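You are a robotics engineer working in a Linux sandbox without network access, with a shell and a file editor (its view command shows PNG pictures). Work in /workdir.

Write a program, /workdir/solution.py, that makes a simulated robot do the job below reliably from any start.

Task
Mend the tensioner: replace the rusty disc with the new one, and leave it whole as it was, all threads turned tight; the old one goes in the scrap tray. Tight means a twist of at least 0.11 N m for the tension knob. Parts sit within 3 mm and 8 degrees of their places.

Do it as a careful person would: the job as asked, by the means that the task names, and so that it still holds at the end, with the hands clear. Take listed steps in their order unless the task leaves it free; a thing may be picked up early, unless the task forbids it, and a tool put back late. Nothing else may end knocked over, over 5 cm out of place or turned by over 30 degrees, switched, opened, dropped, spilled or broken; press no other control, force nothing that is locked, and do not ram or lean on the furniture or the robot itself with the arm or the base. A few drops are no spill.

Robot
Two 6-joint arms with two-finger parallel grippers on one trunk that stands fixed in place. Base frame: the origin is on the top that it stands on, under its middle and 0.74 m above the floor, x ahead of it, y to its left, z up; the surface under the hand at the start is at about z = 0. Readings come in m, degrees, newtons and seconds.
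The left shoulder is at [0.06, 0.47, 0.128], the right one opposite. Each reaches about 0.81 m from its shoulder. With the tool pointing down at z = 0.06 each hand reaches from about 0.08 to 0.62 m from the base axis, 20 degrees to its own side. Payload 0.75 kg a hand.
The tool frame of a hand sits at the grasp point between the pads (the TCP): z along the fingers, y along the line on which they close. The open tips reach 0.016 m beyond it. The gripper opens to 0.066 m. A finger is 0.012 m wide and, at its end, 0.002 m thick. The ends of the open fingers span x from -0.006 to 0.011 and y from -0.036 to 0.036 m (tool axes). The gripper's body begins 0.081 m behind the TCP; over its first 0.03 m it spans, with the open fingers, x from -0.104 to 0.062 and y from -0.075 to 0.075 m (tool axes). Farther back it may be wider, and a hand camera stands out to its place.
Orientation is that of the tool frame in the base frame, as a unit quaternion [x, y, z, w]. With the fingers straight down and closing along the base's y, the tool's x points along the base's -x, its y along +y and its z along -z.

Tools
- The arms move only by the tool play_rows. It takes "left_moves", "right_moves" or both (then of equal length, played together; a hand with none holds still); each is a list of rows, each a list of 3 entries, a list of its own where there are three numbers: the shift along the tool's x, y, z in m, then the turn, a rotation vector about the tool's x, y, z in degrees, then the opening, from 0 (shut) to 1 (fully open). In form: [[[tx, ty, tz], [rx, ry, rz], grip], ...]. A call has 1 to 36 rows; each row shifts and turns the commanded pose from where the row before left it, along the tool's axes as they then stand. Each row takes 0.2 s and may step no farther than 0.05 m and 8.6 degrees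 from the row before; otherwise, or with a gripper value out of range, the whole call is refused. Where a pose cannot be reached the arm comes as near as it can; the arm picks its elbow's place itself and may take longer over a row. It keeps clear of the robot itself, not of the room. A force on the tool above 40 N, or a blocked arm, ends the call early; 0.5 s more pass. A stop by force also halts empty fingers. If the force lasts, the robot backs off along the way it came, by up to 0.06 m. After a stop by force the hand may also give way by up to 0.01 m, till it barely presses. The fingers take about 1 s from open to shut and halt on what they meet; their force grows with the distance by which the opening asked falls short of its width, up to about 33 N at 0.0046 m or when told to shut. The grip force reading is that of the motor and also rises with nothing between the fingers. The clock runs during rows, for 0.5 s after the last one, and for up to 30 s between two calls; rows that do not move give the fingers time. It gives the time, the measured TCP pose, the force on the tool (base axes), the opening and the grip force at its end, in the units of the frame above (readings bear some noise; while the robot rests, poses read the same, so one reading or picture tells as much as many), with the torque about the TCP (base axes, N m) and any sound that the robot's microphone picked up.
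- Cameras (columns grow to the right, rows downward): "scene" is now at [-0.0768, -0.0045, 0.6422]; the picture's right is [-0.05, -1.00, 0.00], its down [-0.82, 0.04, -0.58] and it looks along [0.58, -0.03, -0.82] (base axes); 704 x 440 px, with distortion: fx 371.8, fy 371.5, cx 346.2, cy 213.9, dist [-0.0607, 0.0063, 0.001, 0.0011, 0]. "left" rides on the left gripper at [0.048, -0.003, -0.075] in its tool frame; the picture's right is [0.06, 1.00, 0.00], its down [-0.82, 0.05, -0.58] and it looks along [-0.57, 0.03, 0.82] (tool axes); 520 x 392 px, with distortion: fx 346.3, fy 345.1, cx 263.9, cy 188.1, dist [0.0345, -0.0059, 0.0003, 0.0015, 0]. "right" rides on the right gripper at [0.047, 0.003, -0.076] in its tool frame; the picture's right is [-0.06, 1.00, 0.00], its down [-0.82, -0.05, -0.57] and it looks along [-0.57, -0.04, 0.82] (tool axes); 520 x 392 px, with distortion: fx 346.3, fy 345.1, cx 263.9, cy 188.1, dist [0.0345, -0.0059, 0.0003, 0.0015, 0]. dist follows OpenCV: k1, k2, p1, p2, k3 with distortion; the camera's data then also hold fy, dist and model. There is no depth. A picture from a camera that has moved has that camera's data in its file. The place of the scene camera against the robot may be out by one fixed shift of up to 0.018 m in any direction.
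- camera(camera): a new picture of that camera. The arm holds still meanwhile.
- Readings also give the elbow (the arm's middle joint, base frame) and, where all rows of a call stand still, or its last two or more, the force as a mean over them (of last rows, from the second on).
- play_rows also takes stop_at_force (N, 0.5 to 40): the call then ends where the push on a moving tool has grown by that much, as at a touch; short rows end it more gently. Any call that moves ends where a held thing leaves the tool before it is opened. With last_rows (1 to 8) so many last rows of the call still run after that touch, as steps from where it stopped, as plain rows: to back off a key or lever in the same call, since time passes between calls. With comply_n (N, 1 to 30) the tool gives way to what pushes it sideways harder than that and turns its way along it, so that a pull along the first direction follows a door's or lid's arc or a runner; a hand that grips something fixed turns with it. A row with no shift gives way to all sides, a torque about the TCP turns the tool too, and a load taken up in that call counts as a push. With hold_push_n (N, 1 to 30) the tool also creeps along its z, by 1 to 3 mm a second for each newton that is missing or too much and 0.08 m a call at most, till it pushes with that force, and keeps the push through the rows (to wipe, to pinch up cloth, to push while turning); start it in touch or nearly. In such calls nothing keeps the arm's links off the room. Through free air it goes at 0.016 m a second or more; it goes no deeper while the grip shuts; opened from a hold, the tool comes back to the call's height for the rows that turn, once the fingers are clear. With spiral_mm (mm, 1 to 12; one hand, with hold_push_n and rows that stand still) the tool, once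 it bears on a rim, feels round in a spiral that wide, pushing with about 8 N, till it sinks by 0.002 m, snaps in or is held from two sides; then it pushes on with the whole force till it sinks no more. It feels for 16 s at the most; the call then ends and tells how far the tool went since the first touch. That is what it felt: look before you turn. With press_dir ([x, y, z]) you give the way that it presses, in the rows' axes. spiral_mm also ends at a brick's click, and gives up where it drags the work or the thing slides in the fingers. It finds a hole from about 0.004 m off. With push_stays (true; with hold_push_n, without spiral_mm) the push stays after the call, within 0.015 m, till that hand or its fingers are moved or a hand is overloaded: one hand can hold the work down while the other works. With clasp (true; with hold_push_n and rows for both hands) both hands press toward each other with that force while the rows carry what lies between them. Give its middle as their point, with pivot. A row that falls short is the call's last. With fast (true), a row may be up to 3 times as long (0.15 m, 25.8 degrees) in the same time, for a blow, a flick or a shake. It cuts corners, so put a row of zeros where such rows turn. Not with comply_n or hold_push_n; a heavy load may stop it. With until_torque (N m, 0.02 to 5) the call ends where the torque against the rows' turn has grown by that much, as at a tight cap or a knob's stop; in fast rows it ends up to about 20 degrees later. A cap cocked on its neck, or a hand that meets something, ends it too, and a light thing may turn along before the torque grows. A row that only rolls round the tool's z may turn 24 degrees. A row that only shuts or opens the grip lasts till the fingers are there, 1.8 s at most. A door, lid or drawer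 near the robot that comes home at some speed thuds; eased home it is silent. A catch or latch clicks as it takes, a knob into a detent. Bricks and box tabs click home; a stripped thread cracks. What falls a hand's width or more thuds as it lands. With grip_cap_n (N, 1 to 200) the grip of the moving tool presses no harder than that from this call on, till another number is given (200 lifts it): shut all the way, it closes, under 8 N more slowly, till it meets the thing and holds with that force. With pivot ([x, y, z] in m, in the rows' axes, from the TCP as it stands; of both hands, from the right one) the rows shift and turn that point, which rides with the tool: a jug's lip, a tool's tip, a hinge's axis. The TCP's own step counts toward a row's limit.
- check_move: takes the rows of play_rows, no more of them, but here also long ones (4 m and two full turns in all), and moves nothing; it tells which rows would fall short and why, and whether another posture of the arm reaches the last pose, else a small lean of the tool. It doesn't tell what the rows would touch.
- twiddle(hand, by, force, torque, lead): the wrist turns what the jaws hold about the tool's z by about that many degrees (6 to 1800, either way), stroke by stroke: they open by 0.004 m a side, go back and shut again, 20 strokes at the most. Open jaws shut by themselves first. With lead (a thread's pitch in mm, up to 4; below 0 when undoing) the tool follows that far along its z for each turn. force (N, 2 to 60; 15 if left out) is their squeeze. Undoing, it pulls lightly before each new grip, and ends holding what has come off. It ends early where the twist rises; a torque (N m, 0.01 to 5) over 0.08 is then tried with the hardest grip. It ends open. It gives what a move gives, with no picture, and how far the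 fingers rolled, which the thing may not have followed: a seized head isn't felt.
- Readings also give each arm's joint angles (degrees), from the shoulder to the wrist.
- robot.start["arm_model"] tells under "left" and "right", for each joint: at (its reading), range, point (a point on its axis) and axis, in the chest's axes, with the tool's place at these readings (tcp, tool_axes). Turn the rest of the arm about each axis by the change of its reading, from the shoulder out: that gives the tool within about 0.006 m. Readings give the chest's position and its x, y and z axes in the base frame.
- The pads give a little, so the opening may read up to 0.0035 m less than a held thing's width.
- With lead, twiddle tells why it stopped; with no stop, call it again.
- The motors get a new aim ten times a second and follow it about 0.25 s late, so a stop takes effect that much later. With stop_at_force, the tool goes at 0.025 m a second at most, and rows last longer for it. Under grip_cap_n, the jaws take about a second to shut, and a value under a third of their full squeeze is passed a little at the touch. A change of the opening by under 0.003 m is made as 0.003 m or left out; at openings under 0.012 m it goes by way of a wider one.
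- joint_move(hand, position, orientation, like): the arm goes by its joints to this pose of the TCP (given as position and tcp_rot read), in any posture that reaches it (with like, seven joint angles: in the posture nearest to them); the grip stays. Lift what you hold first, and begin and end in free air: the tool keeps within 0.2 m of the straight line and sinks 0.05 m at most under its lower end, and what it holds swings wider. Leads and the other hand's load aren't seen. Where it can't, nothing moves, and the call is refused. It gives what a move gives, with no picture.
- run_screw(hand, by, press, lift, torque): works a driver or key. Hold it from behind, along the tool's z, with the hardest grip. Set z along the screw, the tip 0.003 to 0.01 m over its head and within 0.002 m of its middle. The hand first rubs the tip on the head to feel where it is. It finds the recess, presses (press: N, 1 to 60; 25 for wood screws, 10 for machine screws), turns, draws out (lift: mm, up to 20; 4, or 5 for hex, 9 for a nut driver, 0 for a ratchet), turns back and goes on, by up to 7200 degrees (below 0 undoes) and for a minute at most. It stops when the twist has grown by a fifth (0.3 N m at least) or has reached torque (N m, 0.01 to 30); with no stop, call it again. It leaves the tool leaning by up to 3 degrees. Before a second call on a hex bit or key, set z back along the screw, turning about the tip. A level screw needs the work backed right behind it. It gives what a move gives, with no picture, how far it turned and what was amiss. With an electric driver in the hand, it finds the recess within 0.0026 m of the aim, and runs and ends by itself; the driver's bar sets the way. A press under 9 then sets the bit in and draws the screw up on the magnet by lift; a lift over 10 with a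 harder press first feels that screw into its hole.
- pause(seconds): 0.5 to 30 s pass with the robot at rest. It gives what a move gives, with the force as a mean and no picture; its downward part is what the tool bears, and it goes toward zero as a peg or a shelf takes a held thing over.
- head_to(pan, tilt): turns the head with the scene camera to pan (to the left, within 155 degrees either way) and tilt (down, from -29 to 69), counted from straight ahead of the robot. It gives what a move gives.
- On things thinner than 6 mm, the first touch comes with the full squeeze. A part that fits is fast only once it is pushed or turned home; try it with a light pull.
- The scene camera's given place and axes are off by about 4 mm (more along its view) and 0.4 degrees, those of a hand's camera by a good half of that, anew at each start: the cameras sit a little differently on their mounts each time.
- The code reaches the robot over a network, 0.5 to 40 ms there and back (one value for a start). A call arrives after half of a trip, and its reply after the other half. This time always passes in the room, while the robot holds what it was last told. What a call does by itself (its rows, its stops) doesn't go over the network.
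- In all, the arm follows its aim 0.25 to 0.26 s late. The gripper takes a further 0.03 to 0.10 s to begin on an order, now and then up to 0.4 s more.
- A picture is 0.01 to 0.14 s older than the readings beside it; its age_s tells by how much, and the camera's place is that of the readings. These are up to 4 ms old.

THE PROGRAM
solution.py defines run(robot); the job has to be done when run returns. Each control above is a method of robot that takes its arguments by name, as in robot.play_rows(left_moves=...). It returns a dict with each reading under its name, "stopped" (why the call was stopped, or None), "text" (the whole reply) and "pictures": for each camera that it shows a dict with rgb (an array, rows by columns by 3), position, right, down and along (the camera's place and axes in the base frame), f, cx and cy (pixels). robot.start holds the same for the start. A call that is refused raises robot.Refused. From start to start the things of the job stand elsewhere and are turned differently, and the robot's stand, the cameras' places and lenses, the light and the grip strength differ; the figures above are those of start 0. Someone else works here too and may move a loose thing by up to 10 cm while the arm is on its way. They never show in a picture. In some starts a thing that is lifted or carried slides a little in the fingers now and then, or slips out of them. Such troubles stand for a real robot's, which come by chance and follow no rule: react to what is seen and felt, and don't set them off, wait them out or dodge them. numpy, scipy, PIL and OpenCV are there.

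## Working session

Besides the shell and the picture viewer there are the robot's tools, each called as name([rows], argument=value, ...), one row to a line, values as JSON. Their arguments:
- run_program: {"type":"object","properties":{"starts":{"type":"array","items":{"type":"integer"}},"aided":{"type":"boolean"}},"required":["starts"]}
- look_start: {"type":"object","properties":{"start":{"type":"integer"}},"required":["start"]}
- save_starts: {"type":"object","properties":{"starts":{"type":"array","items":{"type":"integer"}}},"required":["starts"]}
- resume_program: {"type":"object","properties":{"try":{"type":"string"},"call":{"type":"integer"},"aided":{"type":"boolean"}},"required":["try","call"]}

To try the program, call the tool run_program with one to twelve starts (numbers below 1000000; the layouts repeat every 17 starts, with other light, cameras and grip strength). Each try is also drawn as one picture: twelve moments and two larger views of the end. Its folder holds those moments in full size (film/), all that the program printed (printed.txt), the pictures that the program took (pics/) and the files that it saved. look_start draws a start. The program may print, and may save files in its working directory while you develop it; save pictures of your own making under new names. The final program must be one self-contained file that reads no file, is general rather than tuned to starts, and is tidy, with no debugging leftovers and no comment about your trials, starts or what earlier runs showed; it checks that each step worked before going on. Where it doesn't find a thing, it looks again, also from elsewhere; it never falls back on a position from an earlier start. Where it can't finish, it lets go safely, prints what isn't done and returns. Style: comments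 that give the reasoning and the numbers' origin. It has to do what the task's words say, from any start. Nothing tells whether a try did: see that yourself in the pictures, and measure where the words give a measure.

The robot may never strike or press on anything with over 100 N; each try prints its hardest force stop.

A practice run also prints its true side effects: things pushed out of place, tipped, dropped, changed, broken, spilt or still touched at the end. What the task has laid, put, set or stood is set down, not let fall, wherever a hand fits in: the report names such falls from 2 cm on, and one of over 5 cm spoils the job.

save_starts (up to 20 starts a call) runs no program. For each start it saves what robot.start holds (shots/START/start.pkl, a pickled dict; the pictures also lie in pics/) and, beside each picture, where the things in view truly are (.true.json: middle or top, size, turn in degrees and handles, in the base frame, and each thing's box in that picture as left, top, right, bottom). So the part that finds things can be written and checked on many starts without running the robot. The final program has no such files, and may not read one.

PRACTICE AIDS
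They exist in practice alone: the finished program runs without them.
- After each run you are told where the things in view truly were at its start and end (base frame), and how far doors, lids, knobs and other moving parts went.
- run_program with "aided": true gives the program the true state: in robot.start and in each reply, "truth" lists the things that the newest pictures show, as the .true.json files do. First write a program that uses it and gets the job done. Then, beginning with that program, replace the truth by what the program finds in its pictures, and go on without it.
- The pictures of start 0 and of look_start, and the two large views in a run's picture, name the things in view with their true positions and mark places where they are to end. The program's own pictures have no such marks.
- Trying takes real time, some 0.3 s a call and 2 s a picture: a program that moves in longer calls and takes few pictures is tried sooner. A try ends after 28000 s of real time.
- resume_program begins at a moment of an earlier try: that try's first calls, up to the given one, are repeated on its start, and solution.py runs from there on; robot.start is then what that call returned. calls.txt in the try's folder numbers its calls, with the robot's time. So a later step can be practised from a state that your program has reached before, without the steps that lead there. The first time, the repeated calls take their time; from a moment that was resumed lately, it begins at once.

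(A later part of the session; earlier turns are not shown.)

View /workdir/runs/026_start701/film.png

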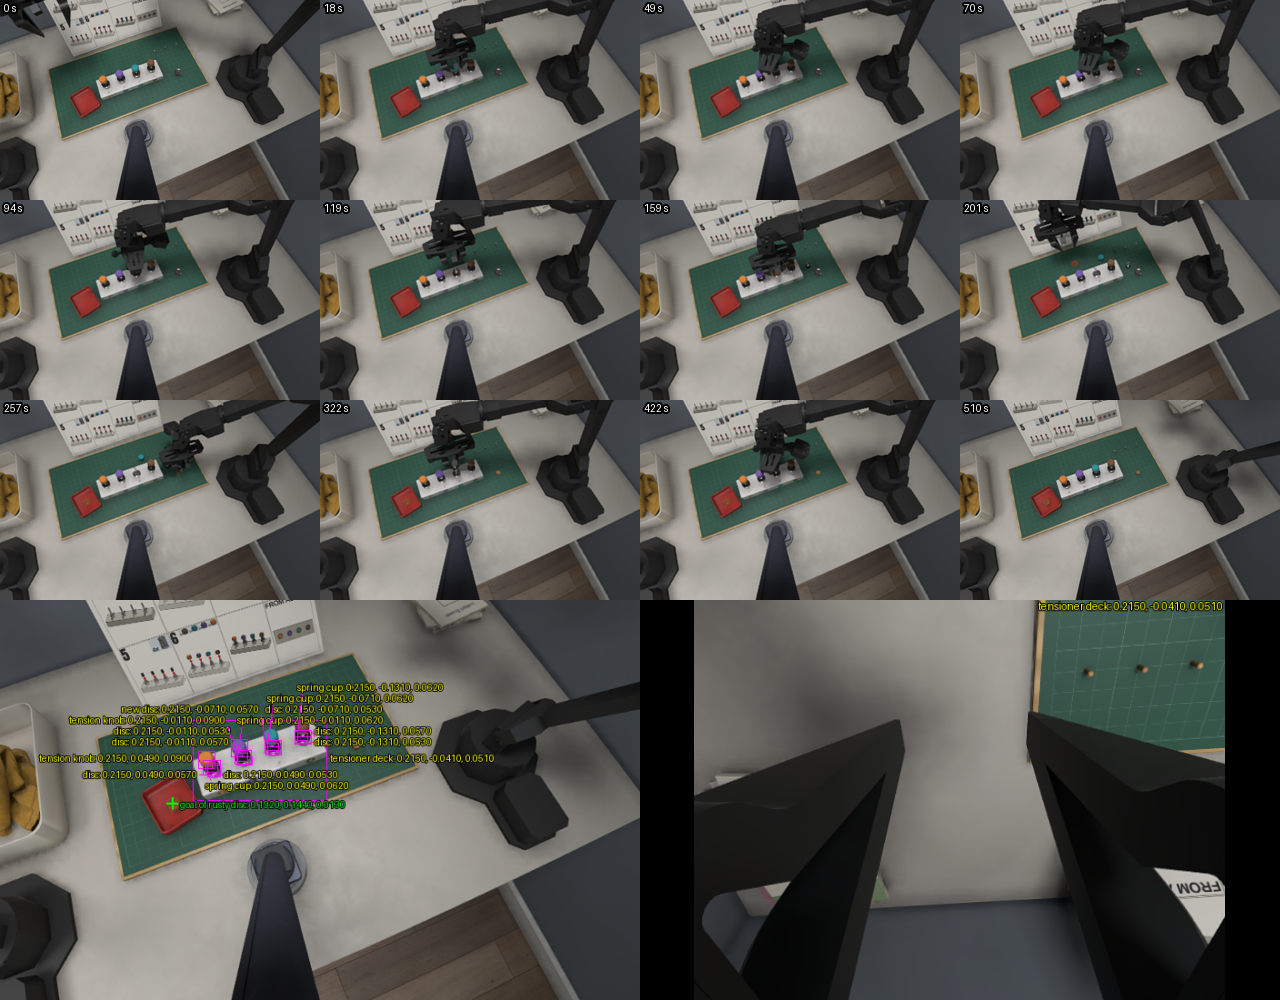

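```bash
cd /workdir && cat > dev/ends.py <<'E'
import sys,glob,cv2,numpy as np,re
run=sys.argv[1]; tiles=[]
for d in sorted(glob.glob(f'/workdir/runs/{run}_start*')):
    im=cv2.imread(sorted(glob.glob(d+'/film/*.png'))[-1]); hsv=cv2.cvtColor(im,cv2.COLOR_BGR2HSV)
    m=((hsv[...,0]>55)&(hsv[...,0]<90)&(hsv[...,1]>60)).astype('u1'); n,l,st,_=cv2.connectedComponentsWithStats(m); k=1+st[1:,4].argmax(); x,y,w,h=st[k,:4]
    a=cv2.resize(im[max(y-8,0):y+h+8,max(x-8,0):x+w+8],(400,260),interpolation=cv2.INTER_CUBIC)
    ps=sorted(glob.glob(d+'/pics/*_right.png'),key=lambda p:int(re.findall(r'(\d+)_right',p)[0]))
    b=cv2.resize(cv2.imread(ps[-1])[0:220,170:360],(225,260),interpolation=cv2.INTER_CUBIC)
    t=(255*(np.hstack([a,b])/255.)**0.7).astype('u1'); cv2.putText(t,d.split('start')[-1],(4,22),0,0.8,(0,255,255),2); tiles.append(t)
while len(tiles)%3: tiles.append(tiles[0]*0)
cv2.imwrite('/tmp/ends.png',np.vstack([np.hstack(tiles[k:k+3]) for k in range(0,len(tiles),3)]))
E
python dev/ends.py 026; for d in runs/026_start*; do echo $d $(cat $d/printed.txt); done; cmp solution.py runs/026_start700/solution.py && echo same
```

```text
runs/026_start700 Done.
runs/026_start701 Done.
runs/026_start702 Done.
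runs/026_start703 Done.
runs/026_start704 Done.
runs/026_start705 Done.
runs/026_start706 Done.
runs/026_start707 Done.
runs/026_start708 Done.
runs/026_start709 Done.
runs/026_start710 Done.
runs/026_start711 Done.
same
```

View /tmp/ends.png

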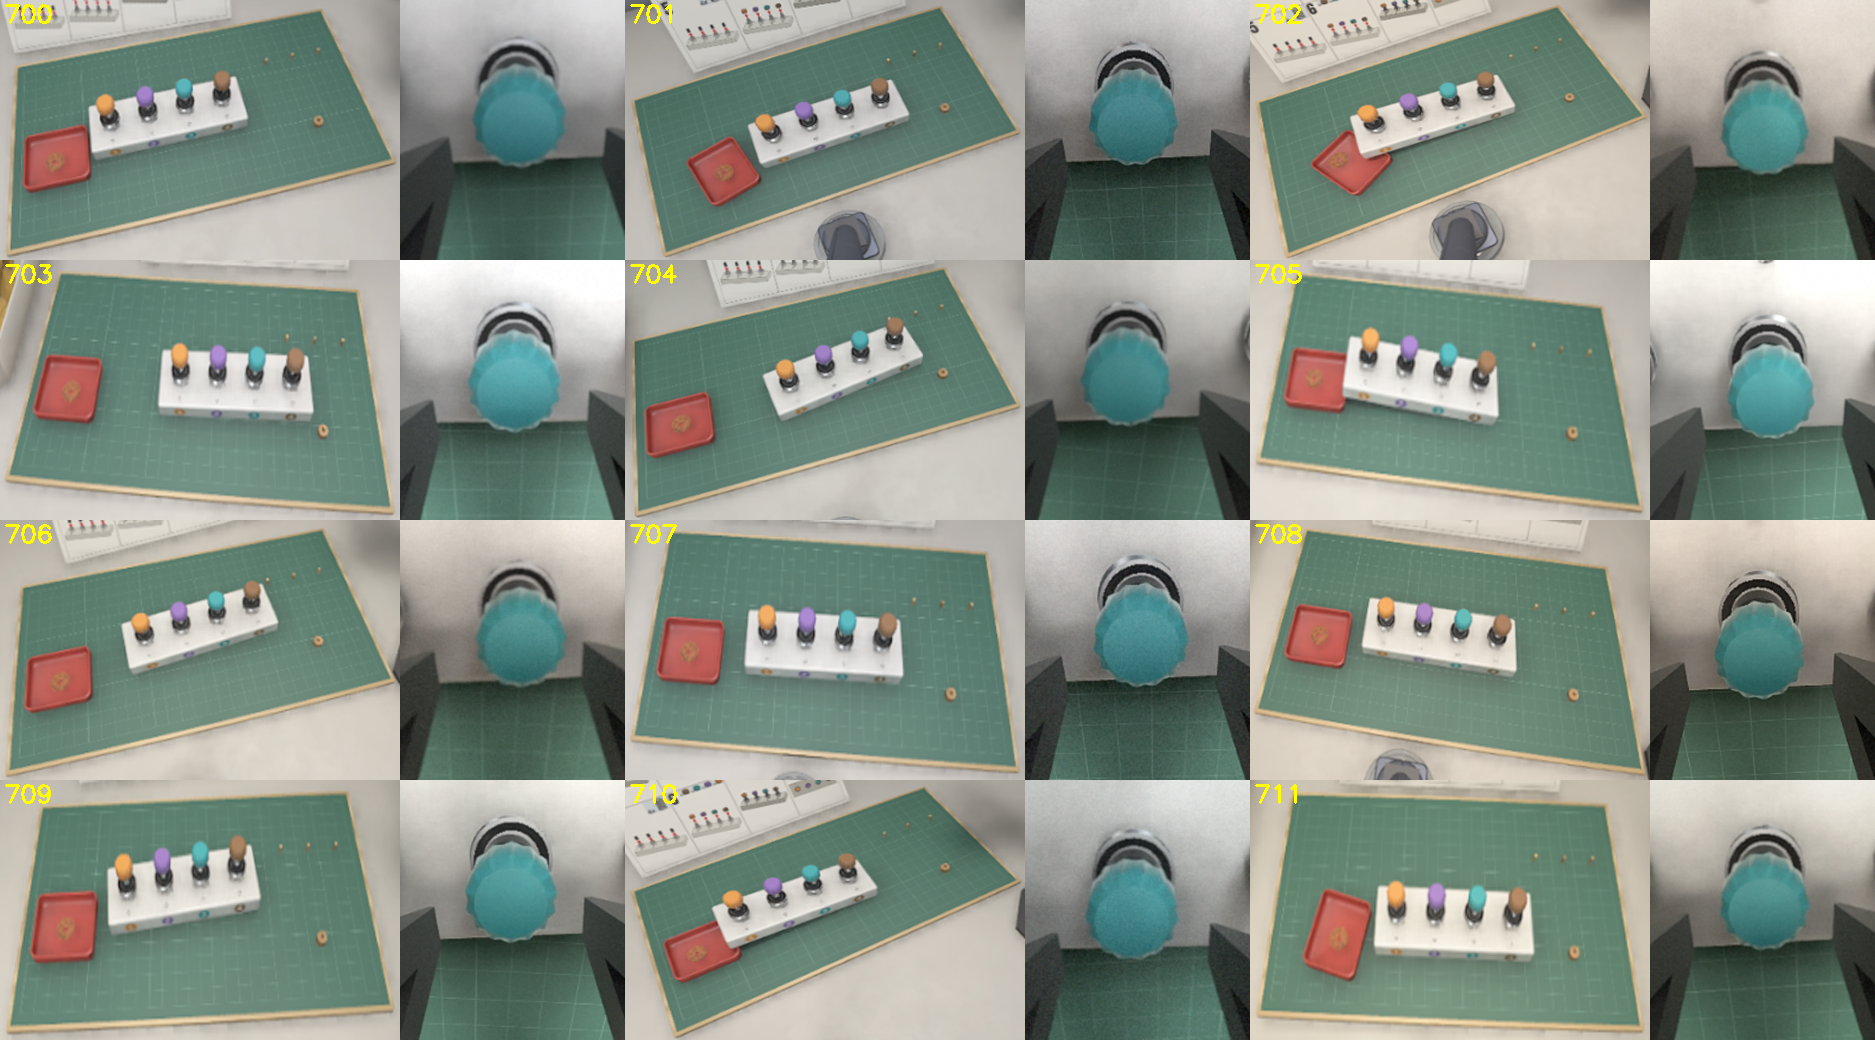

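run_program(starts=[712,713,714,715,716,717,718,719,720,721,722,727])

```text
start 712: the program ran to its end; ended at 474 s after 300 calls; force stops 0; side effects: none; picture: runs/027_start712/film.png
truly, at the start (base frame, m): tensioner deck middle [0.265, -0.09, 0.051], turned -90.0 degrees; disc middle [0.265, 0.0, 0.053], turned -90.0 degrees; disc middle [0.265, 0.0, 0.057], turned -90.0 degrees; spring cup middle [0.265, 0.0, 0.062], turned -90.0 degrees; tension spring middle [0.265, 0.0, 0.071], turned -90.0 degrees; disc middle [0.265, -0.06, 0.053], turned -90.0 degrees; disc middle [0.265, -0.06, 0.057], turned -90.0 degrees; spring cup middle [0.265, -0.06, 0.062], turned -90.0 degrees; disc middle [0.265, -0.12, 0.053], turned -90.0 degrees; new disc middle [0.227, -0.234, 0.021], turned 91.0 degrees; spring cup middle [0.265, -0.12, 0.062], turned -90.0 degrees; disc middle [0.265, -0.18, 0.053], turned -90.0 degrees; disc middle [0.265, -0.18, 0.057], turned -90.0 degrees; spring cup middle [0.265, -0.18, 0.062], turned -90.0 degrees; tension knob middle [0.265, 0.0, 0.09], turned -90.0 degrees; tension knob middle [0.265, -0.06, 0.09], turned -90.0 degrees
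truly, at the end (base frame, m): tensioner deck middle [0.265, -0.09, 0.051], turned -90.0 degrees; disc middle [0.265, 0.0, 0.053], turned -90.0 degrees; disc middle [0.265, 0.0, 0.057], turned -90.0 degrees; spring cup middle [0.265, 0.0, 0.062], turned -90.0 degrees; disc middle [0.265, -0.06, 0.053], turned -90.0 degrees; disc middle [0.265, -0.06, 0.057], turned -90.0 degrees; spring cup middle [0.265, -0.06, 0.062], turned -90.0 degrees; disc middle [0.266, -0.12, 0.053], turned -92.0 degrees; new disc middle [0.266, -0.119, 0.057], turned 1.0 degrees; spring cup middle [0.266, -0.119, 0.062], turned -92.0 degrees; disc middle [0.265, -0.18, 0.053], turned -90.0 degrees; disc middle [0.265, -0.18, 0.057], turned -90.0 degrees; spring cup middle [0.265, -0.18, 0.062], turned -90.0 degrees; tension spring middle [0.265, -0.18, 0.071], turned -90.0 degrees; tension knob middle [0.265, 0.0, 0.09], turned -90.0 degrees; tension knob middle [0.265, -0.06, 0.09], turned -90.0 degrees
Hitch: the new disc slipped.
Done.

start 713: the program ran to its end; ended at 409 s after 260 calls; force stops 0; side effects: none; picture: runs/027_start713/film.png
truly, at the start (base frame, m): tensioner deck middle [0.315, -0.09, 0.051], turned -90.0 degrees; disc middle [0.315, 0.0, 0.053], turned -90.0 degrees; disc middle [0.315, 0.0, 0.057], turned -90.0 degrees; spring cup middle [0.315, 0.0, 0.062], turned -90.0 degrees; disc middle [0.315, -0.06, 0.053], turned -90.0 degrees; disc middle [0.315, -0.06, 0.057], turned -90.0 degrees; spring cup middle [0.315, -0.06, 0.062], turned -90.0 degrees; tension spring middle [0.315, -0.06, 0.071], turned -90.0 degrees; disc middle [0.315, -0.12, 0.053], turned -90.0 degrees; new disc middle [0.281, -0.282, 0.021], turned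 93.0 degrees; spring cup middle [0.315, -0.12, 0.062], turned -90.0 degrees; disc middle [0.315, -0.18, 0.053], turned -90.0 degrees; disc middle [0.315, -0.18, 0.057], turned -90.0 degrees; spring cup middle [0.315, -0.18, 0.062], turned -90.0 degrees; tension knob middle [0.315, 0.0, 0.09], turned -90.0 degrees; tension knob middle [0.315, -0.06, 0.09], turned -90.0 degrees
truly, at the end (base frame, m): tensioner deck middle [0.315, -0.09, 0.051], turned -90.0 degrees; disc middle [0.315, 0.0, 0.053], turned -90.0 degrees; disc middle [0.315, 0.0, 0.057], turned -90.0 degrees; spring cup middle [0.315, 0.0, 0.062], turned -90.0 degrees; disc middle [0.315, -0.06, 0.053], turned -90.0 degrees; disc middle [0.315, -0.06, 0.057], turned -90.0 degrees; spring cup middle [0.315, -0.06, 0.062], turned -90.0 degrees; disc middle [0.314, -0.12, 0.053], turned -89.0 degrees; new disc middle [0.315, -0.12, 0.057], turned 93.0 degrees; spring cup middle [0.315, -0.121, 0.062], turned -91.0 degrees; disc middle [0.315, -0.18, 0.053], turned -90.0 degrees; disc middle [0.315, -0.18, 0.057], turned -90.0 degrees; spring cup middle [0.315, -0.18, 0.062], turned -90.0 degrees; tension spring middle [0.315, -0.18, 0.071], turned -90.0 degrees; tension knob middle [0.315, 0.0, 0.09], turned -90.0 degrees; tension knob middle [0.315, -0.06, 0.09], turned -90.0 degrees
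Done.

start 714: the program ran to its end; ended at 438 s after 278 calls; force stops 0; side effects: none; picture: runs/027_start714/film.png
truly, at the start (base frame, m): tensioner deck middle [0.315, -0.04, 0.051], turned -90.0 degrees; disc middle [0.315, 0.05, 0.053], turned -90.0 degrees; disc middle [0.315, 0.05, 0.057], turned -90.0 degrees; spring cup middle [0.315, 0.05, 0.062], turned -90.0 degrees; tension spring middle [0.315, 0.05, 0.071], turned -90.0 degrees; disc middle [0.315, -0.01, 0.053], turned -90.0 degrees; disc middle [0.315, -0.01, 0.057], turned -90.0 degrees; spring cup middle [0.315, -0.01, 0.062], turned -90.0 degrees; tension spring middle [0.315, -0.01, 0.071], turned -90.0 degrees; disc middle [0.315, -0.07, 0.053], turned -90.0 degrees; new disc middle [0.256, -0.211, 0.021], turned 89.0 degrees; spring cup middle [0.315, -0.07, 0.062], turned -90.0 degrees; tension spring middle [0.315, -0.07, 0.071], turned -90.0 degrees; disc middle [0.315, -0.13, 0.053], turned -90.0 degrees; disc middle [0.315, -0.13, 0.057], turned -90.0 degrees; spring cup middle [0.315, -0.13, 0.062], turned -90.0 degrees
truly, at the end (base frame, m): tensioner deck middle [0.315, -0.042, 0.051], turned -90.0 degrees; disc middle [0.315, 0.048, 0.053], turned -90.0 degrees; disc middle [0.315, 0.048, 0.057], turned -90.0 degrees; spring cup middle [0.315, 0.048, 0.062], turned -90.0 degrees; disc middle [0.315, -0.012, 0.053], turned -90.0 degrees; disc middle [0.315, -0.012, 0.057], turned -90.0 degrees; spring cup middle [0.315, -0.012, 0.062], turned -90.0 degrees; disc middle [0.314, -0.072, 0.053], turned -91.0 degrees; new disc middle [0.315, -0.071, 0.057], turned 89.0 degrees; spring cup middle [0.314, -0.071, 0.062], turned -91.0 degrees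; disc middle [0.314, -0.132, 0.053], turned -90.0 degrees; disc middle [0.314, -0.132, 0.057], turned -90.0 degrees; spring cup middle [0.314, -0.132, 0.062], turned -90.0 degrees; tension knob middle [0.315, 0.048, 0.09], turned -90.0 degrees; tension knob middle [0.315, -0.012, 0.09], turned -90.0 degrees; tension knob middle [0.315, -0.072, 0.09], turned -156.0 degrees
Done.

start 715: the program ran to its end; ended at 429 s after 273 calls; force stops 0; side effects: none; picture: runs/027_start715/film.png
truly, at the start (base frame, m): tensioner deck middle [0.265, -0.09, 0.051], turned -90.0 degrees; disc middle [0.265, 0.0, 0.057], turned -90.0 degrees; spring cup middle [0.265, 0.0, 0.062], turned -90.0 degrees; disc middle [0.265, -0.06, 0.057], turned -90.0 degrees; spring cup middle [0.265, -0.06, 0.062], turned -90.0 degrees; disc middle [0.265, -0.12, 0.053], turned -90.0 degrees; new disc middle [0.227, -0.264, 0.021], turned 93.0 degrees; spring cup middle [0.265, -0.12, 0.062], turned -90.0 degrees; disc middle [0.265, -0.18, 0.053], turned -90.0 degrees; disc middle [0.265, -0.18, 0.057], turned -90.0 degrees; spring cup middle [0.265, -0.18, 0.062], turned -90.0 degrees; tension knob middle [0.265, 0.0, 0.09], turned -90.0 degrees; tension knob middle [0.265, -0.06, 0.09], turned -90.0 degrees; tension knob middle [0.265, -0.12, 0.09], turned -90.0 degrees; tension knob middle [0.265, -0.18, 0.09], turned -90.0 degrees; rusty disc middle [0.265, -0.12, 0.057], turned -90.0 degrees
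truly, at the end (base frame, m): tensioner deck middle [0.264, -0.092, 0.051], turned -91.0 degrees; disc middle [0.265, -0.002, 0.057], turned -91.0 degrees; spring cup middle [0.265, -0.002, 0.062], turned -91.0 degrees; disc middle [0.264, -0.062, 0.057], turned -91.0 degrees; spring cup middle [0.264, -0.062, 0.062], turned -91.0 degrees; disc middle [0.263, -0.122, 0.053], turned -91.0 degrees; new disc middle [0.264, -0.121, 0.057], turned 63.0 degrees; spring cup middle [0.264, -0.121, 0.062], turned -33.0 degrees; disc middle [0.263, -0.182, 0.053], turned -91.0 degrees; disc middle [0.263, -0.182, 0.057], turned -91.0 degrees; spring cup middle [0.263, -0.182, 0.062], turned -90.0 degrees; tension knob middle [0.265, -0.002, 0.09], turned -90.0 degrees; tension knob middle [0.264, -0.062, 0.09], turned -90.0 degrees; tension knob middle [0.264, -0.122, 0.09], turned -167.0 degrees; tension knob middle [0.263, -0.182, 0.09], turned -90.0 degrees; rusty disc middle [0.236, 0.157, 0.015], turned -89.0 degrees
Done.

start 716: the program ran to its end; ended at 425 s after 273 calls; force stops 0; side effects: none; picture: runs/027_start716/film.png
truly, at the start (base frame, m): tensioner deck middle [0.265, -0.09, 0.051], turned -90.0 degrees; disc middle [0.265, 0.0, 0.053], turned -90.0 degrees; disc middle [0.265, 0.0, 0.057], turned -90.0 degrees; spring cup middle [0.265, 0.0, 0.062], turned -90.0 degrees; tension spring middle [0.265, 0.0, 0.071], turned -90.0 degrees; disc middle [0.265, -0.06, 0.053], turned -90.0 degrees; disc middle [0.265, -0.06, 0.057], turned -90.0 degrees; spring cup middle [0.265, -0.06, 0.062], turned -90.0 degrees; tension spring middle [0.265, -0.06, 0.071], turned -90.0 degrees; disc middle [0.265, -0.12, 0.053],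 turned -90.0 degrees; new disc middle [0.217, -0.256, 0.021], turned 89.0 degrees; spring cup middle [0.265, -0.12, 0.062], turned -90.0 degrees; disc middle [0.265, -0.18, 0.053], turned -90.0 degrees; disc middle [0.265, -0.18, 0.057], turned -90.0 degrees; spring cup middle [0.265, -0.18, 0.062], turned -90.0 degrees; tension knob middle [0.265, 0.0, 0.09], turned -90.0 degrees
truly, at the end (base frame, m): tensioner deck middle [0.269, -0.089, 0.051], turned -87.0 degrees; disc middle [0.265, 0.001, 0.053], turned -87.0 degrees; disc middle [0.265, 0.001, 0.057], turned -87.0 degrees; spring cup middle [0.265, 0.001, 0.062], turned -87.0 degrees; disc middle [0.268, -0.059, 0.053], turned -87.0 degrees; disc middle [0.268, -0.059, 0.057], turned -87.0 degrees; spring cup middle [0.268, -0.059, 0.062], turned -87.0 degrees; disc middle [0.27, -0.12, 0.053], turned -88.0 degrees; new disc middle [0.271, -0.119, 0.057], turned 60.0 degrees; spring cup middle [0.271, -0.119, 0.062], turned -54.0 degrees; disc middle [0.273, -0.179, 0.053], turned -87.0 degrees; disc middle [0.273, -0.179, 0.057], turned -87.0 degrees; spring cup middle [0.273, -0.179, 0.062], turned -87.0 degrees; tension spring middle [0.273, -0.179, 0.071], turned -87.0 degrees; tension knob middle [0.265, 0.001, 0.09], turned -87.0 degrees; tension knob middle [0.268, -0.059, 0.09], turned -87.0 degrees
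Done.

start 717: the program ran to its end; ended at 438 s after 275 calls; force stops 0; side effects: none; picture: runs/027_start717/film.png
truly, at the start (base frame, m): tensioner deck middle [0.315, -0.04, 0.051], turned -90.0 degrees; disc middle [0.315, 0.05, 0.053], turned -90.0 degrees; disc middle [0.315, 0.05, 0.057], turned -90.0 degrees; spring cup middle [0.315, 0.05, 0.062], turned -90.0 degrees; disc middle [0.315, -0.01, 0.053], turned -90.0 degrees; disc middle [0.315, -0.01, 0.057], turned -90.0 degrees; spring cup middle [0.315, -0.01, 0.062], turned -90.0 degrees; tension spring middle [0.315, -0.01, 0.071], turned -90.0 degrees; disc middle [0.315, -0.07, 0.053], turned -90.0 degrees; new disc middle [0.257, -0.28, 0.021], turned 90.0 degrees; spring cup middle [0.315, -0.07, 0.062], turned -90.0 degrees; tension spring middle [0.315, -0.07, 0.071], turned -90.0 degrees; disc middle [0.315, -0.13, 0.053], turned -90.0 degrees; disc middle [0.315, -0.13, 0.057], turned -90.0 degrees; spring cup middle [0.315, -0.13, 0.062], turned -90.0 degrees; tension spring middle [0.315, -0.13, 0.071], turned -90.0 degrees
truly, at the end (base frame, m): tensioner deck middle [0.315, -0.041, 0.051], turned -90.0 degrees; disc middle [0.315, 0.049, 0.053], turned -90.0 degrees; disc middle [0.315, 0.049, 0.057], turned -90.0 degrees; spring cup middle [0.315, 0.049, 0.062], turned -90.0 degrees; disc middle [0.315, -0.011, 0.057], turned -90.0 degrees; spring cup middle [0.315, -0.011, 0.062], turned -90.0 degrees; new disc middle [0.315, -0.071, 0.057], turned 90.0 degrees; spring cup middle [0.314, -0.071, 0.062], turned -91.0 degrees; disc middle [0.314, -0.131, 0.057], turned -90.0 degrees; spring cup middle [0.314, -0.131, 0.062], turned -90.0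 degrees; tension knob middle [0.315, 0.049, 0.09], turned -90.0 degrees; tension knob middle [0.315, -0.011, 0.09], turned -90.0 degrees; tension knob middle [0.315, -0.071, 0.09], turned -177.0 degrees; tension knob middle [0.314, -0.131, 0.09], turned -90.0 degrees; rusty disc middle [0.288, 0.146, 0.015], turned -120.0 degrees; scrap tray top [0.289, 0.142, 0.013], turned -90.0 degrees
Done.

start 718: the program ran to its end; ended at 421 s after 258 calls; force stops 0; side effects: none; picture: runs/027_start718/film.png
truly, at the start (base frame, m): tensioner deck middle [0.215, -0.04, 0.051], turned -90.0 degrees; disc middle [0.215, 0.05, 0.057], turned -90.0 degrees; spring cup middle [0.215, 0.05, 0.062], turned -90.0 degrees; disc middle [0.215, -0.01, 0.057], turned -90.0 degrees; spring cup middle [0.215, -0.01, 0.062], turned -90.0 degrees; new disc middle [0.176, -0.23, 0.021], turned 90.0 degrees; spring cup middle [0.215, -0.07, 0.062], turned -90.0 degrees; disc middle [0.215, -0.13, 0.057], turned -90.0 degrees; spring cup middle [0.215, -0.13, 0.062], turned -90.0 degrees; tension knob middle [0.215, 0.05, 0.09], turned -90.0 degrees; tension knob middle [0.215, -0.01, 0.09], turned -90.0 degrees; tension knob middle [0.215, -0.07, 0.09], turned -90.0 degrees; tension knob middle [0.215, -0.13, 0.09], turned -90.0 degrees; rusty disc middle [0.215, -0.07, 0.057], turned -90.0 degrees; scrap tray top [0.193, 0.147, 0.013], turned -167.0 degrees; scrap tray middle [0.193, 0.147, 0.019], turned -167.0 degrees
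truly, at the end (base frame, m): tensioner deck middle [0.215, -0.04, 0.051], turned -90.0 degrees; disc middle [0.215, 0.05, 0.057], turned -90.0 degrees; spring cup middle [0.215, 0.05, 0.062], turned -90.0 degrees; disc middle [0.215, -0.01, 0.057], turned -90.0 degrees; spring cup middle [0.215, -0.01, 0.062], turned -90.0 degrees; new disc middle [0.216, -0.07, 0.057], turned 90.0 degrees; spring cup middle [0.215, -0.07, 0.062], turned -91.0 degrees; disc middle [0.215, -0.13, 0.057], turned -90.0 degrees; spring cup middle [0.215, -0.13, 0.062], turned -90.0 degrees; tension knob middle [0.215, 0.05, 0.09], turned -90.0 degrees; tension knob middle [0.215, -0.01, 0.09], turned -90.0 degrees; tension knob middle [0.215, -0.07, 0.09], turned 171.0 degrees; tension knob middle [0.215, -0.13, 0.09], turned -90.0 degrees; rusty disc middle [0.193, 0.148, 0.015], turned -2.0 degrees; scrap tray top [0.193, 0.147, 0.013], turned -167.0 degrees; yellow t-shirt middle [0.359, 0.465, 0.036], its own corners (two of the hem, then the upper outer ends) [[0.355, 0.544, 0.005], [0.363, 0.472, 0.005], [0.261, 0.416, 0.005], [0.436, 0.52, 0.005]], the middle of its top edge [0.336, 0.381, 0.009], 21% lying open
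Done.

start 719: the program ran to its end; ended at 441 s after 274 calls; force stops 0; side effects: none; picture: runs/027_start719/film.png
truly, at the start (base frame, m): tensioner deck middle [0.216, -0.039, 0.061], turned -93.0 degrees; disc middle [0.22, 0.051, 0.07], turned -93.0 degrees; disc middle [0.22, 0.051, 0.074], turned -93.0 degrees; spring cup middle [0.22, 0.05, 0.08], turned -93.0 degrees; disc middle [0.218, -0.009, 0.066], turned -93.0 degrees; disc middle [0.218, -0.01, 0.07], turned -93.0 degrees; spring cup middle [0.218, -0.01, 0.075], turned -93.0 degrees; disc middle [0.215, -0.068, 0.061], turned -92.0 degrees; new disc middle [0.156, -0.253, 0.021], turned 88.0 degrees; spring cup middle [0.215, -0.069, 0.07], turned -92.0 degrees; disc middle [0.212, -0.128, 0.056], turned -94.0 degrees; disc middle [0.212, -0.129, 0.06], turned -94.0 degrees; spring cup middle [0.212, -0.129, 0.065], turned -94.0 degrees; tension knob middle [0.222, 0.048, 0.108], turned -93.0 degrees; tension knob middle [0.219, -0.012, 0.103], turned -93.0 degrees; tension knob middle [0.217, -0.072, 0.098], turned -93.0 degrees
truly, at the end (base frame, m): tensioner deck middle [0.219, -0.037, 0.061], turned -94.0 degrees; disc middle [0.225, 0.053, 0.071], turned -94.0 degrees; disc middle [0.225, 0.052, 0.074], turned -94.0 degrees; spring cup middle [0.225, 0.052, 0.08], turned -94.0 degrees; disc middle [0.221, -0.007, 0.066], turned -95.0 degrees; disc middle [0.221, -0.008, 0.07], turned -95.0 degrees; spring cup middle [0.221, -0.008, 0.075], turned -95.0 degrees; disc middle [0.217, -0.067, 0.061], turned -94.0 degrees; new disc middle [0.217, -0.067, 0.065], turned 86.0 degrees; spring cup middle [0.217, -0.068, 0.07], turned -94.0 degrees; disc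 middle [0.212, -0.126, 0.056], turned -96.0 degrees; disc middle [0.213, -0.127, 0.06], turned -96.0 degrees; spring cup middle [0.213, -0.127, 0.065], turned -96.0 degrees; tension knob middle [0.227, 0.049, 0.108], turned -94.0 degrees; tension knob middle [0.223, -0.01, 0.103], turned -94.0 degrees; tension knob middle [0.219, -0.07, 0.098], turned -171.0 degrees
Done.

start 720: the program ran to its end; ended at 410 s after 259 calls; force stops 0; side effects: none; picture: runs/027_start720/film.png
truly, at the start (base frame, m): tensioner deck middle [0.265, -0.04, 0.051], turned -90.0 degrees; disc middle [0.265, 0.05, 0.053], turned -90.0 degrees; disc middle [0.265, 0.05, 0.057], turned -90.0 degrees; spring cup middle [0.265, 0.05, 0.062], turned -90.0 degrees; tension spring middle [0.265, 0.05, 0.071], turned -90.0 degrees; disc middle [0.265, -0.01, 0.053], turned -90.0 degrees; disc middle [0.265, -0.01, 0.057], turned -90.0 degrees; spring cup middle [0.265, -0.01, 0.062], turned -90.0 degrees; disc middle [0.265, -0.07, 0.053], turned -90.0 degrees; new disc middle [0.213, -0.182, 0.021], turned 89.0 degrees; spring cup middle [0.265, -0.07, 0.062], turned -90.0 degrees; tension spring middle [0.265, -0.07, 0.071], turned -90.0 degrees; disc middle [0.265, -0.13, 0.053], turned -90.0 degrees; disc middle [0.265, -0.13, 0.057], turned -90.0 degrees; spring cup middle [0.265, -0.13, 0.062], turned -90.0 degrees; tension spring middle [0.265, -0.13, 0.071], turned -90.0 degrees
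truly, at the end (base frame, m): tensioner deck middle [0.265, -0.04, 0.051], turned -90.0 degrees; disc middle [0.265, 0.05, 0.057], turned -90.0 degrees; spring cup middle [0.265, 0.05, 0.062], turned -90.0 degrees; disc middle [0.265, -0.01, 0.053], turned -90.0 degrees; disc middle [0.265, -0.01, 0.057], turned -90.0 degrees; spring cup middle [0.265, -0.01, 0.062], turned -90.0 degrees; disc middle [0.265, -0.07, 0.053], turned -90.0 degrees; new disc middle [0.266, -0.07, 0.057], turned 59.0 degrees; spring cup middle [0.265, -0.07, 0.062], turned -90.0 degrees; disc middle [0.265, -0.13, 0.053], turned -90.0 degrees; disc middle [0.265, -0.13, 0.057], turned -90.0 degrees; spring cup middle [0.265, -0.13, 0.062], turned -90.0 degrees; tension knob middle [0.265, 0.05, 0.09], turned -90.0 degrees; tension knob middle [0.265, -0.01, 0.09], turned -90.0 degrees; tension knob middle [0.265, -0.07, 0.09], turned -169.0 degrees; tension knob middle [0.265, -0.13, 0.09], turned -90.0 degrees
Done.

start 721: the program ran to its end; ended at 434 s after 285 calls; force stops 0; side effects: none; picture: runs/027_start721/film.png
truly, at the start (base frame, m): tensioner deck middle [0.274, -0.092, 0.055], turned -86.0 degrees; disc middle [0.269, -0.002, 0.058], turned -86.0 degrees; disc middle [0.269, -0.002, 0.062], turned -86.0 degrees; spring cup middle [0.27, -0.002, 0.067], turned -86.0 degrees; tension spring middle [0.271, -0.002, 0.075], turned -86.0 degrees; disc middle [0.273, -0.062, 0.058], turned -86.0 degrees; disc middle [0.273, -0.062, 0.062], turned -86.0 degrees; spring cup middle [0.274, -0.062, 0.067], turned -86.0 degrees; tension spring middle [0.275, -0.062, 0.075], turned -86.0 degrees; disc middle [0.277, -0.121, 0.058], turned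 -86.0 degrees; new disc middle [0.235, -0.222, 0.023], turned 87.0 degrees; spring cup middle [0.278, -0.121, 0.067], turned -86.0 degrees; tension spring middle [0.279, -0.121, 0.075], turned -86.0 degrees; disc middle [0.28, -0.182, 0.058], turned -86.0 degrees; disc middle [0.281, -0.182, 0.062], turned -86.0 degrees; spring cup middle [0.282, -0.182, 0.067], turned -86.0 degrees
truly, at the end (base frame, m): tensioner deck middle [0.279, -0.069, 0.051], turned -83.0 degrees; disc middle [0.267, 0.02, 0.053], turned -82.0 degrees; disc middle [0.267, 0.02, 0.057], turned -82.0 degrees; spring cup middle [0.267, 0.02, 0.062], turned -82.0 degrees; disc middle [0.275, -0.04, 0.053], turned -82.0 degrees; disc middle [0.275, -0.04, 0.057], turned -82.0 degrees; spring cup middle [0.275, -0.04, 0.062], turned -82.0 degrees; disc middle [0.283, -0.099, 0.053], turned -81.0 degrees; new disc middle [0.284, -0.099, 0.057], turned 86.0 degrees; spring cup middle [0.283, -0.099, 0.062], turned -81.0 degrees; disc middle [0.291, -0.159, 0.053], turned -83.0 degrees; disc middle [0.291, -0.159, 0.057], turned -83.0 degrees; spring cup middle [0.291, -0.159, 0.062], turned -83.0 degrees; tension spring middle [0.291, -0.159, 0.071], turned -83.0 degrees; tension knob middle [0.268, 0.02, 0.09], turned -82.0 degrees; tension knob middle [0.275, -0.04, 0.09], turned -82.0 degrees
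Done.

start 722: the program ran to its end; ended at 488 s after 298 calls; force stops 0; side effects: none; picture: runs/027_start722/film.png
truly, at the start (base frame, m): tensioner deck middle [0.315, -0.041, 0.059], turned -90.0 degrees; disc middle [0.315, 0.049, 0.068], turned -90.0 degrees; disc middle [0.315, 0.048, 0.072], turned -90.0 degrees; spring cup middle [0.315, 0.048, 0.078], turned -90.0 degrees; tension spring middle [0.315, 0.047, 0.086], turned -90.0 degrees; disc middle [0.315, -0.011, 0.064], turned -90.0 degrees; disc middle [0.315, -0.011, 0.068], turned -90.0 degrees; spring cup middle [0.315, -0.012, 0.073], turned -90.0 degrees; tension spring middle [0.315, -0.012, 0.082], turned -90.0 degrees; disc middle [0.315, -0.071, 0.059], turned -90.0 degrees; new disc middle [0.277, -0.289, 0.021], turned 90.0 degrees; spring cup middle [0.315, -0.072, 0.069], turned -90.0 degrees; tension spring middle [0.315, -0.072, 0.077], turned -90.0 degrees; disc middle [0.315, -0.13, 0.055], turned -90.0 degrees; disc middle [0.315, -0.131, 0.059], turned -90.0 degrees; spring cup middle [0.315, -0.131, 0.064], turned -90.0 degrees
truly, at the end (base frame, m): tensioner deck middle [0.314, -0.045, 0.059], turned -91.0 degrees; disc middle [0.315, 0.045, 0.068], turned -91.0 degrees; disc middle [0.315, 0.044, 0.072], turned -91.0 degrees; spring cup middle [0.315, 0.044, 0.078], turned -91.0 degrees; disc middle [0.315, -0.015, 0.064], turned -91.0 degrees; disc middle [0.315, -0.015, 0.068], turned -91.0 degrees; spring cup middle [0.315, -0.016, 0.073], turned -91.0 degrees; disc middle [0.314, -0.076, 0.059], turned -89.0 degrees; new disc middle [0.314, -0.076, 0.063], turned 91.0 degrees; spring cup middle [0.314, -0.076, 0.068], turned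 -90.0 degrees; disc middle [0.313, -0.134, 0.055], turned -91.0 degrees; disc middle [0.313, -0.135, 0.059], turned -91.0 degrees; spring cup middle [0.313, -0.135, 0.064], turned -91.0 degrees; tension knob middle [0.315, 0.042, 0.106], turned -91.0 degrees; tension knob middle [0.315, -0.018, 0.101], turned -91.0 degrees; tension knob middle [0.314, -0.078, 0.096], turned -157.0 degrees
Done.

start 727: the program ran to its end; ended at 459 s after 285 calls; force stops 0; side effects: none; picture: runs/027_start727/film.png
truly, at the start (base frame, m): tensioner deck middle [0.315, -0.09, 0.06], turned -90.0 degrees; disc middle [0.315, 0.0, 0.069], turned -90.0 degrees; disc middle [0.315, -0.001, 0.073], turned -90.0 degrees; spring cup middle [0.315, -0.001, 0.078], turned -90.0 degrees; tension spring middle [0.315, -0.002, 0.087], turned -90.0 degrees; disc middle [0.315, -0.06, 0.064], turned -90.0 degrees; disc middle [0.315, -0.061, 0.068], turned -90.0 degrees; spring cup middle [0.315, -0.061, 0.073], turned -90.0 degrees; tension spring middle [0.315, -0.062, 0.082], turned -90.0 degrees; disc middle [0.315, -0.12, 0.059], turned -90.0 degrees; new disc middle [0.269, -0.343, 0.021], turned 89.0 degrees; spring cup middle [0.315, -0.12, 0.069], turned -90.0 degrees; disc middle [0.315, -0.181, 0.055], turned -90.0 degrees; disc middle [0.315, -0.181, 0.059], turned -90.0 degrees; spring cup middle [0.315, -0.181, 0.064], turned -90.0 degrees; tension knob middle [0.315, -0.003, 0.106], turned -90.0 degrees
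truly, at the end (base frame, m): tensioner deck middle [0.318, -0.09, 0.06], turned -91.0 degrees; disc middle [0.32, 0.0, 0.069], turned -91.0 degrees; disc middle [0.32, -0.001, 0.073], turned -91.0 degrees; spring cup middle [0.32, -0.001, 0.078], turned -91.0 degrees; disc middle [0.319, -0.06, 0.064], turned -91.0 degrees; disc middle [0.319, -0.06, 0.068], turned -91.0 degrees; spring cup middle [0.318, -0.061, 0.073], turned -91.0 degrees; disc middle [0.317, -0.119, 0.059], turned -91.0 degrees; new disc middle [0.318, -0.12, 0.063], turned 87.0 degrees; spring cup middle [0.318, -0.12, 0.069], turned -73.0 degrees; disc middle [0.316, -0.18, 0.055], turned -91.0 degrees; disc middle [0.316, -0.181, 0.059], turned -91.0 degrees; spring cup middle [0.316, -0.181, 0.064], turned -91.0 degrees; tension spring middle [0.316, -0.182, 0.072], turned -91.0 degrees; tension knob middle [0.32, -0.003, 0.106], turned -91.0 degrees; tension knob middle [0.318, -0.063, 0.101], turned -91.0 degrees
Done.
```

```bash
cd /workdir && python dev/ends.py 027 && cmp solution.py runs/027_start712/solution.py && echo same; ls runs/027_start712/film; grep -n -i "trial\|start [0-9]\|run [0-9]\|layout\|dbg\|truth\|open(" solution.py
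```

```text
same
00_0s.png
01_23s.png
02_48s.png
03_71s.png
04_95s.png
05_120s.png
06_161s.png
07_209s.png
08_257s.png
09_319s.png
10_397s.png
11_474s.png
```

View /tmp/ends.png

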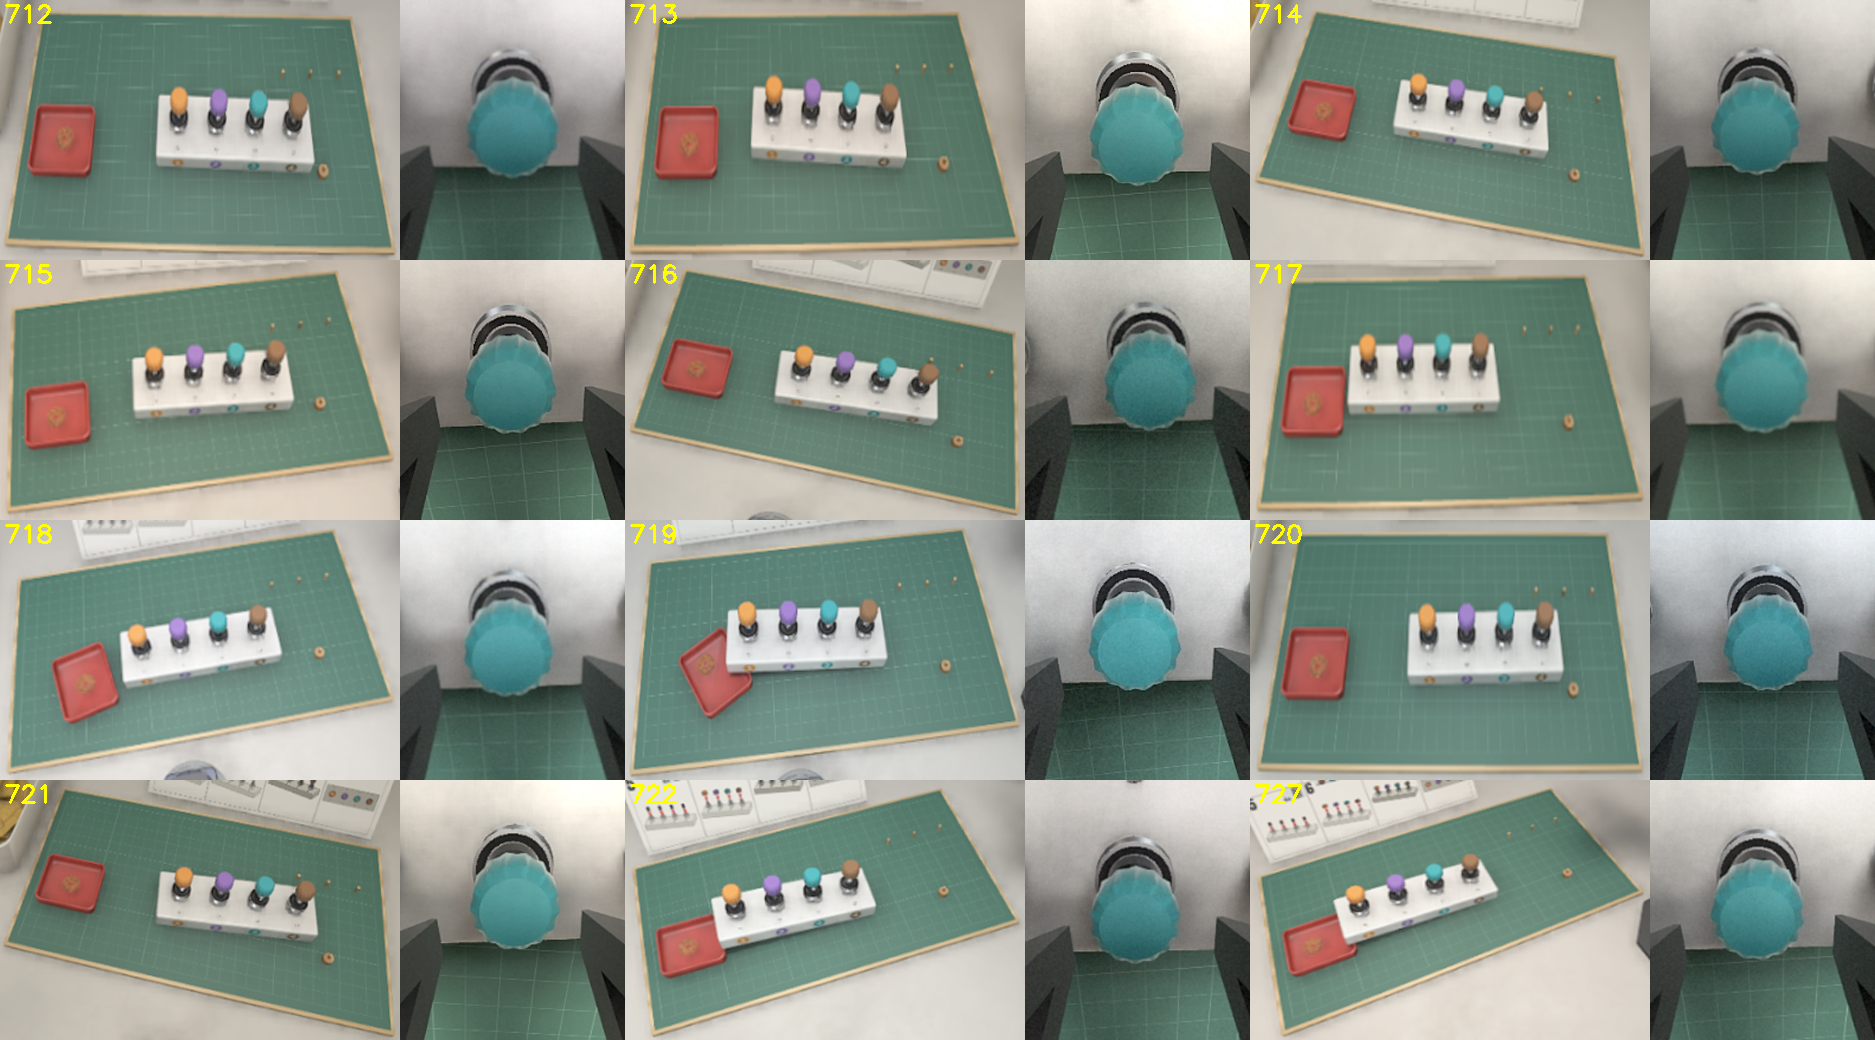

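View /workdir/runs/027_start712/film.png

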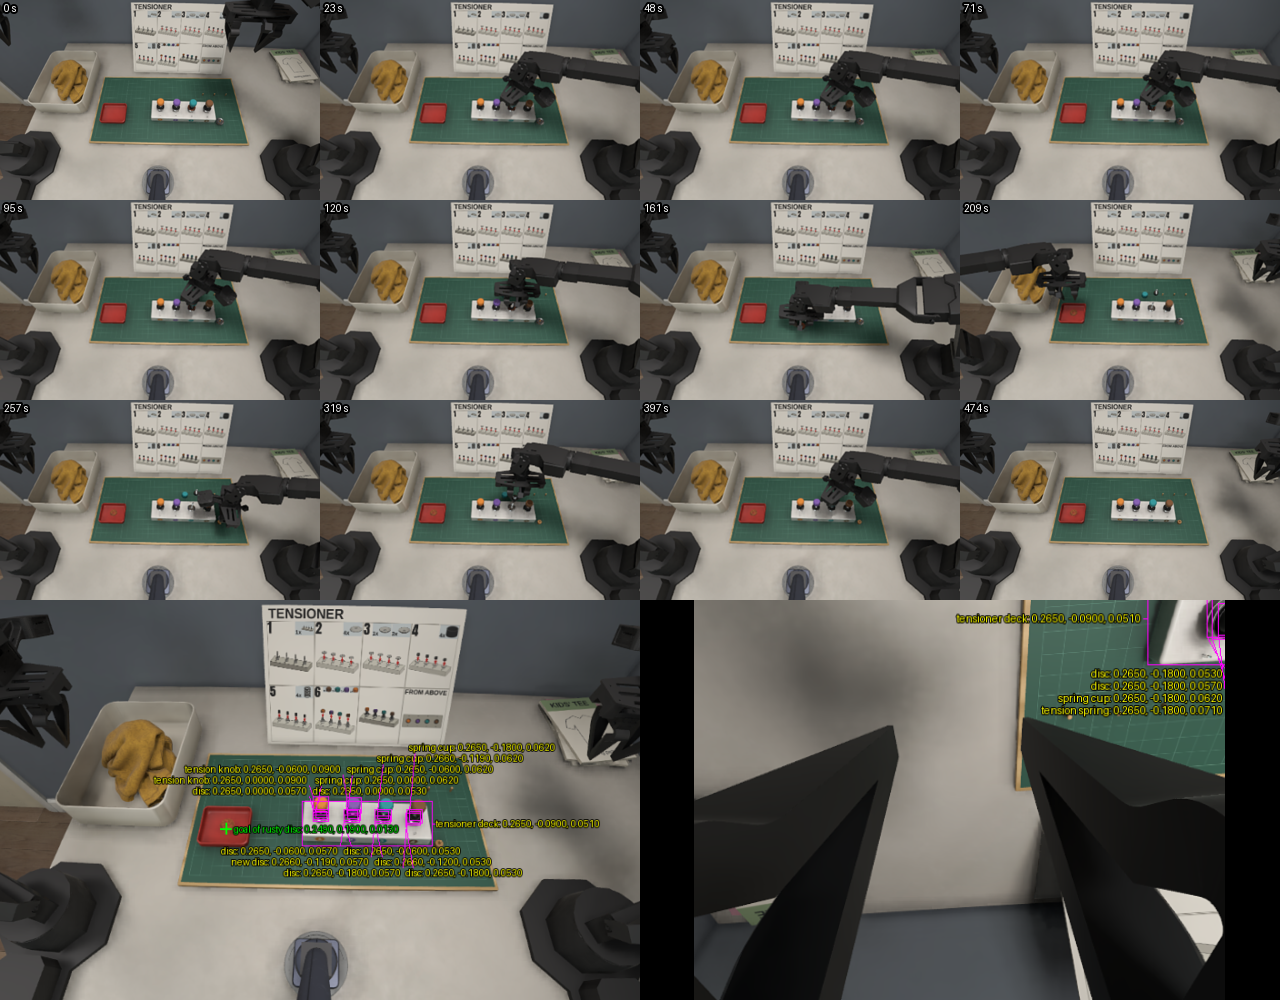

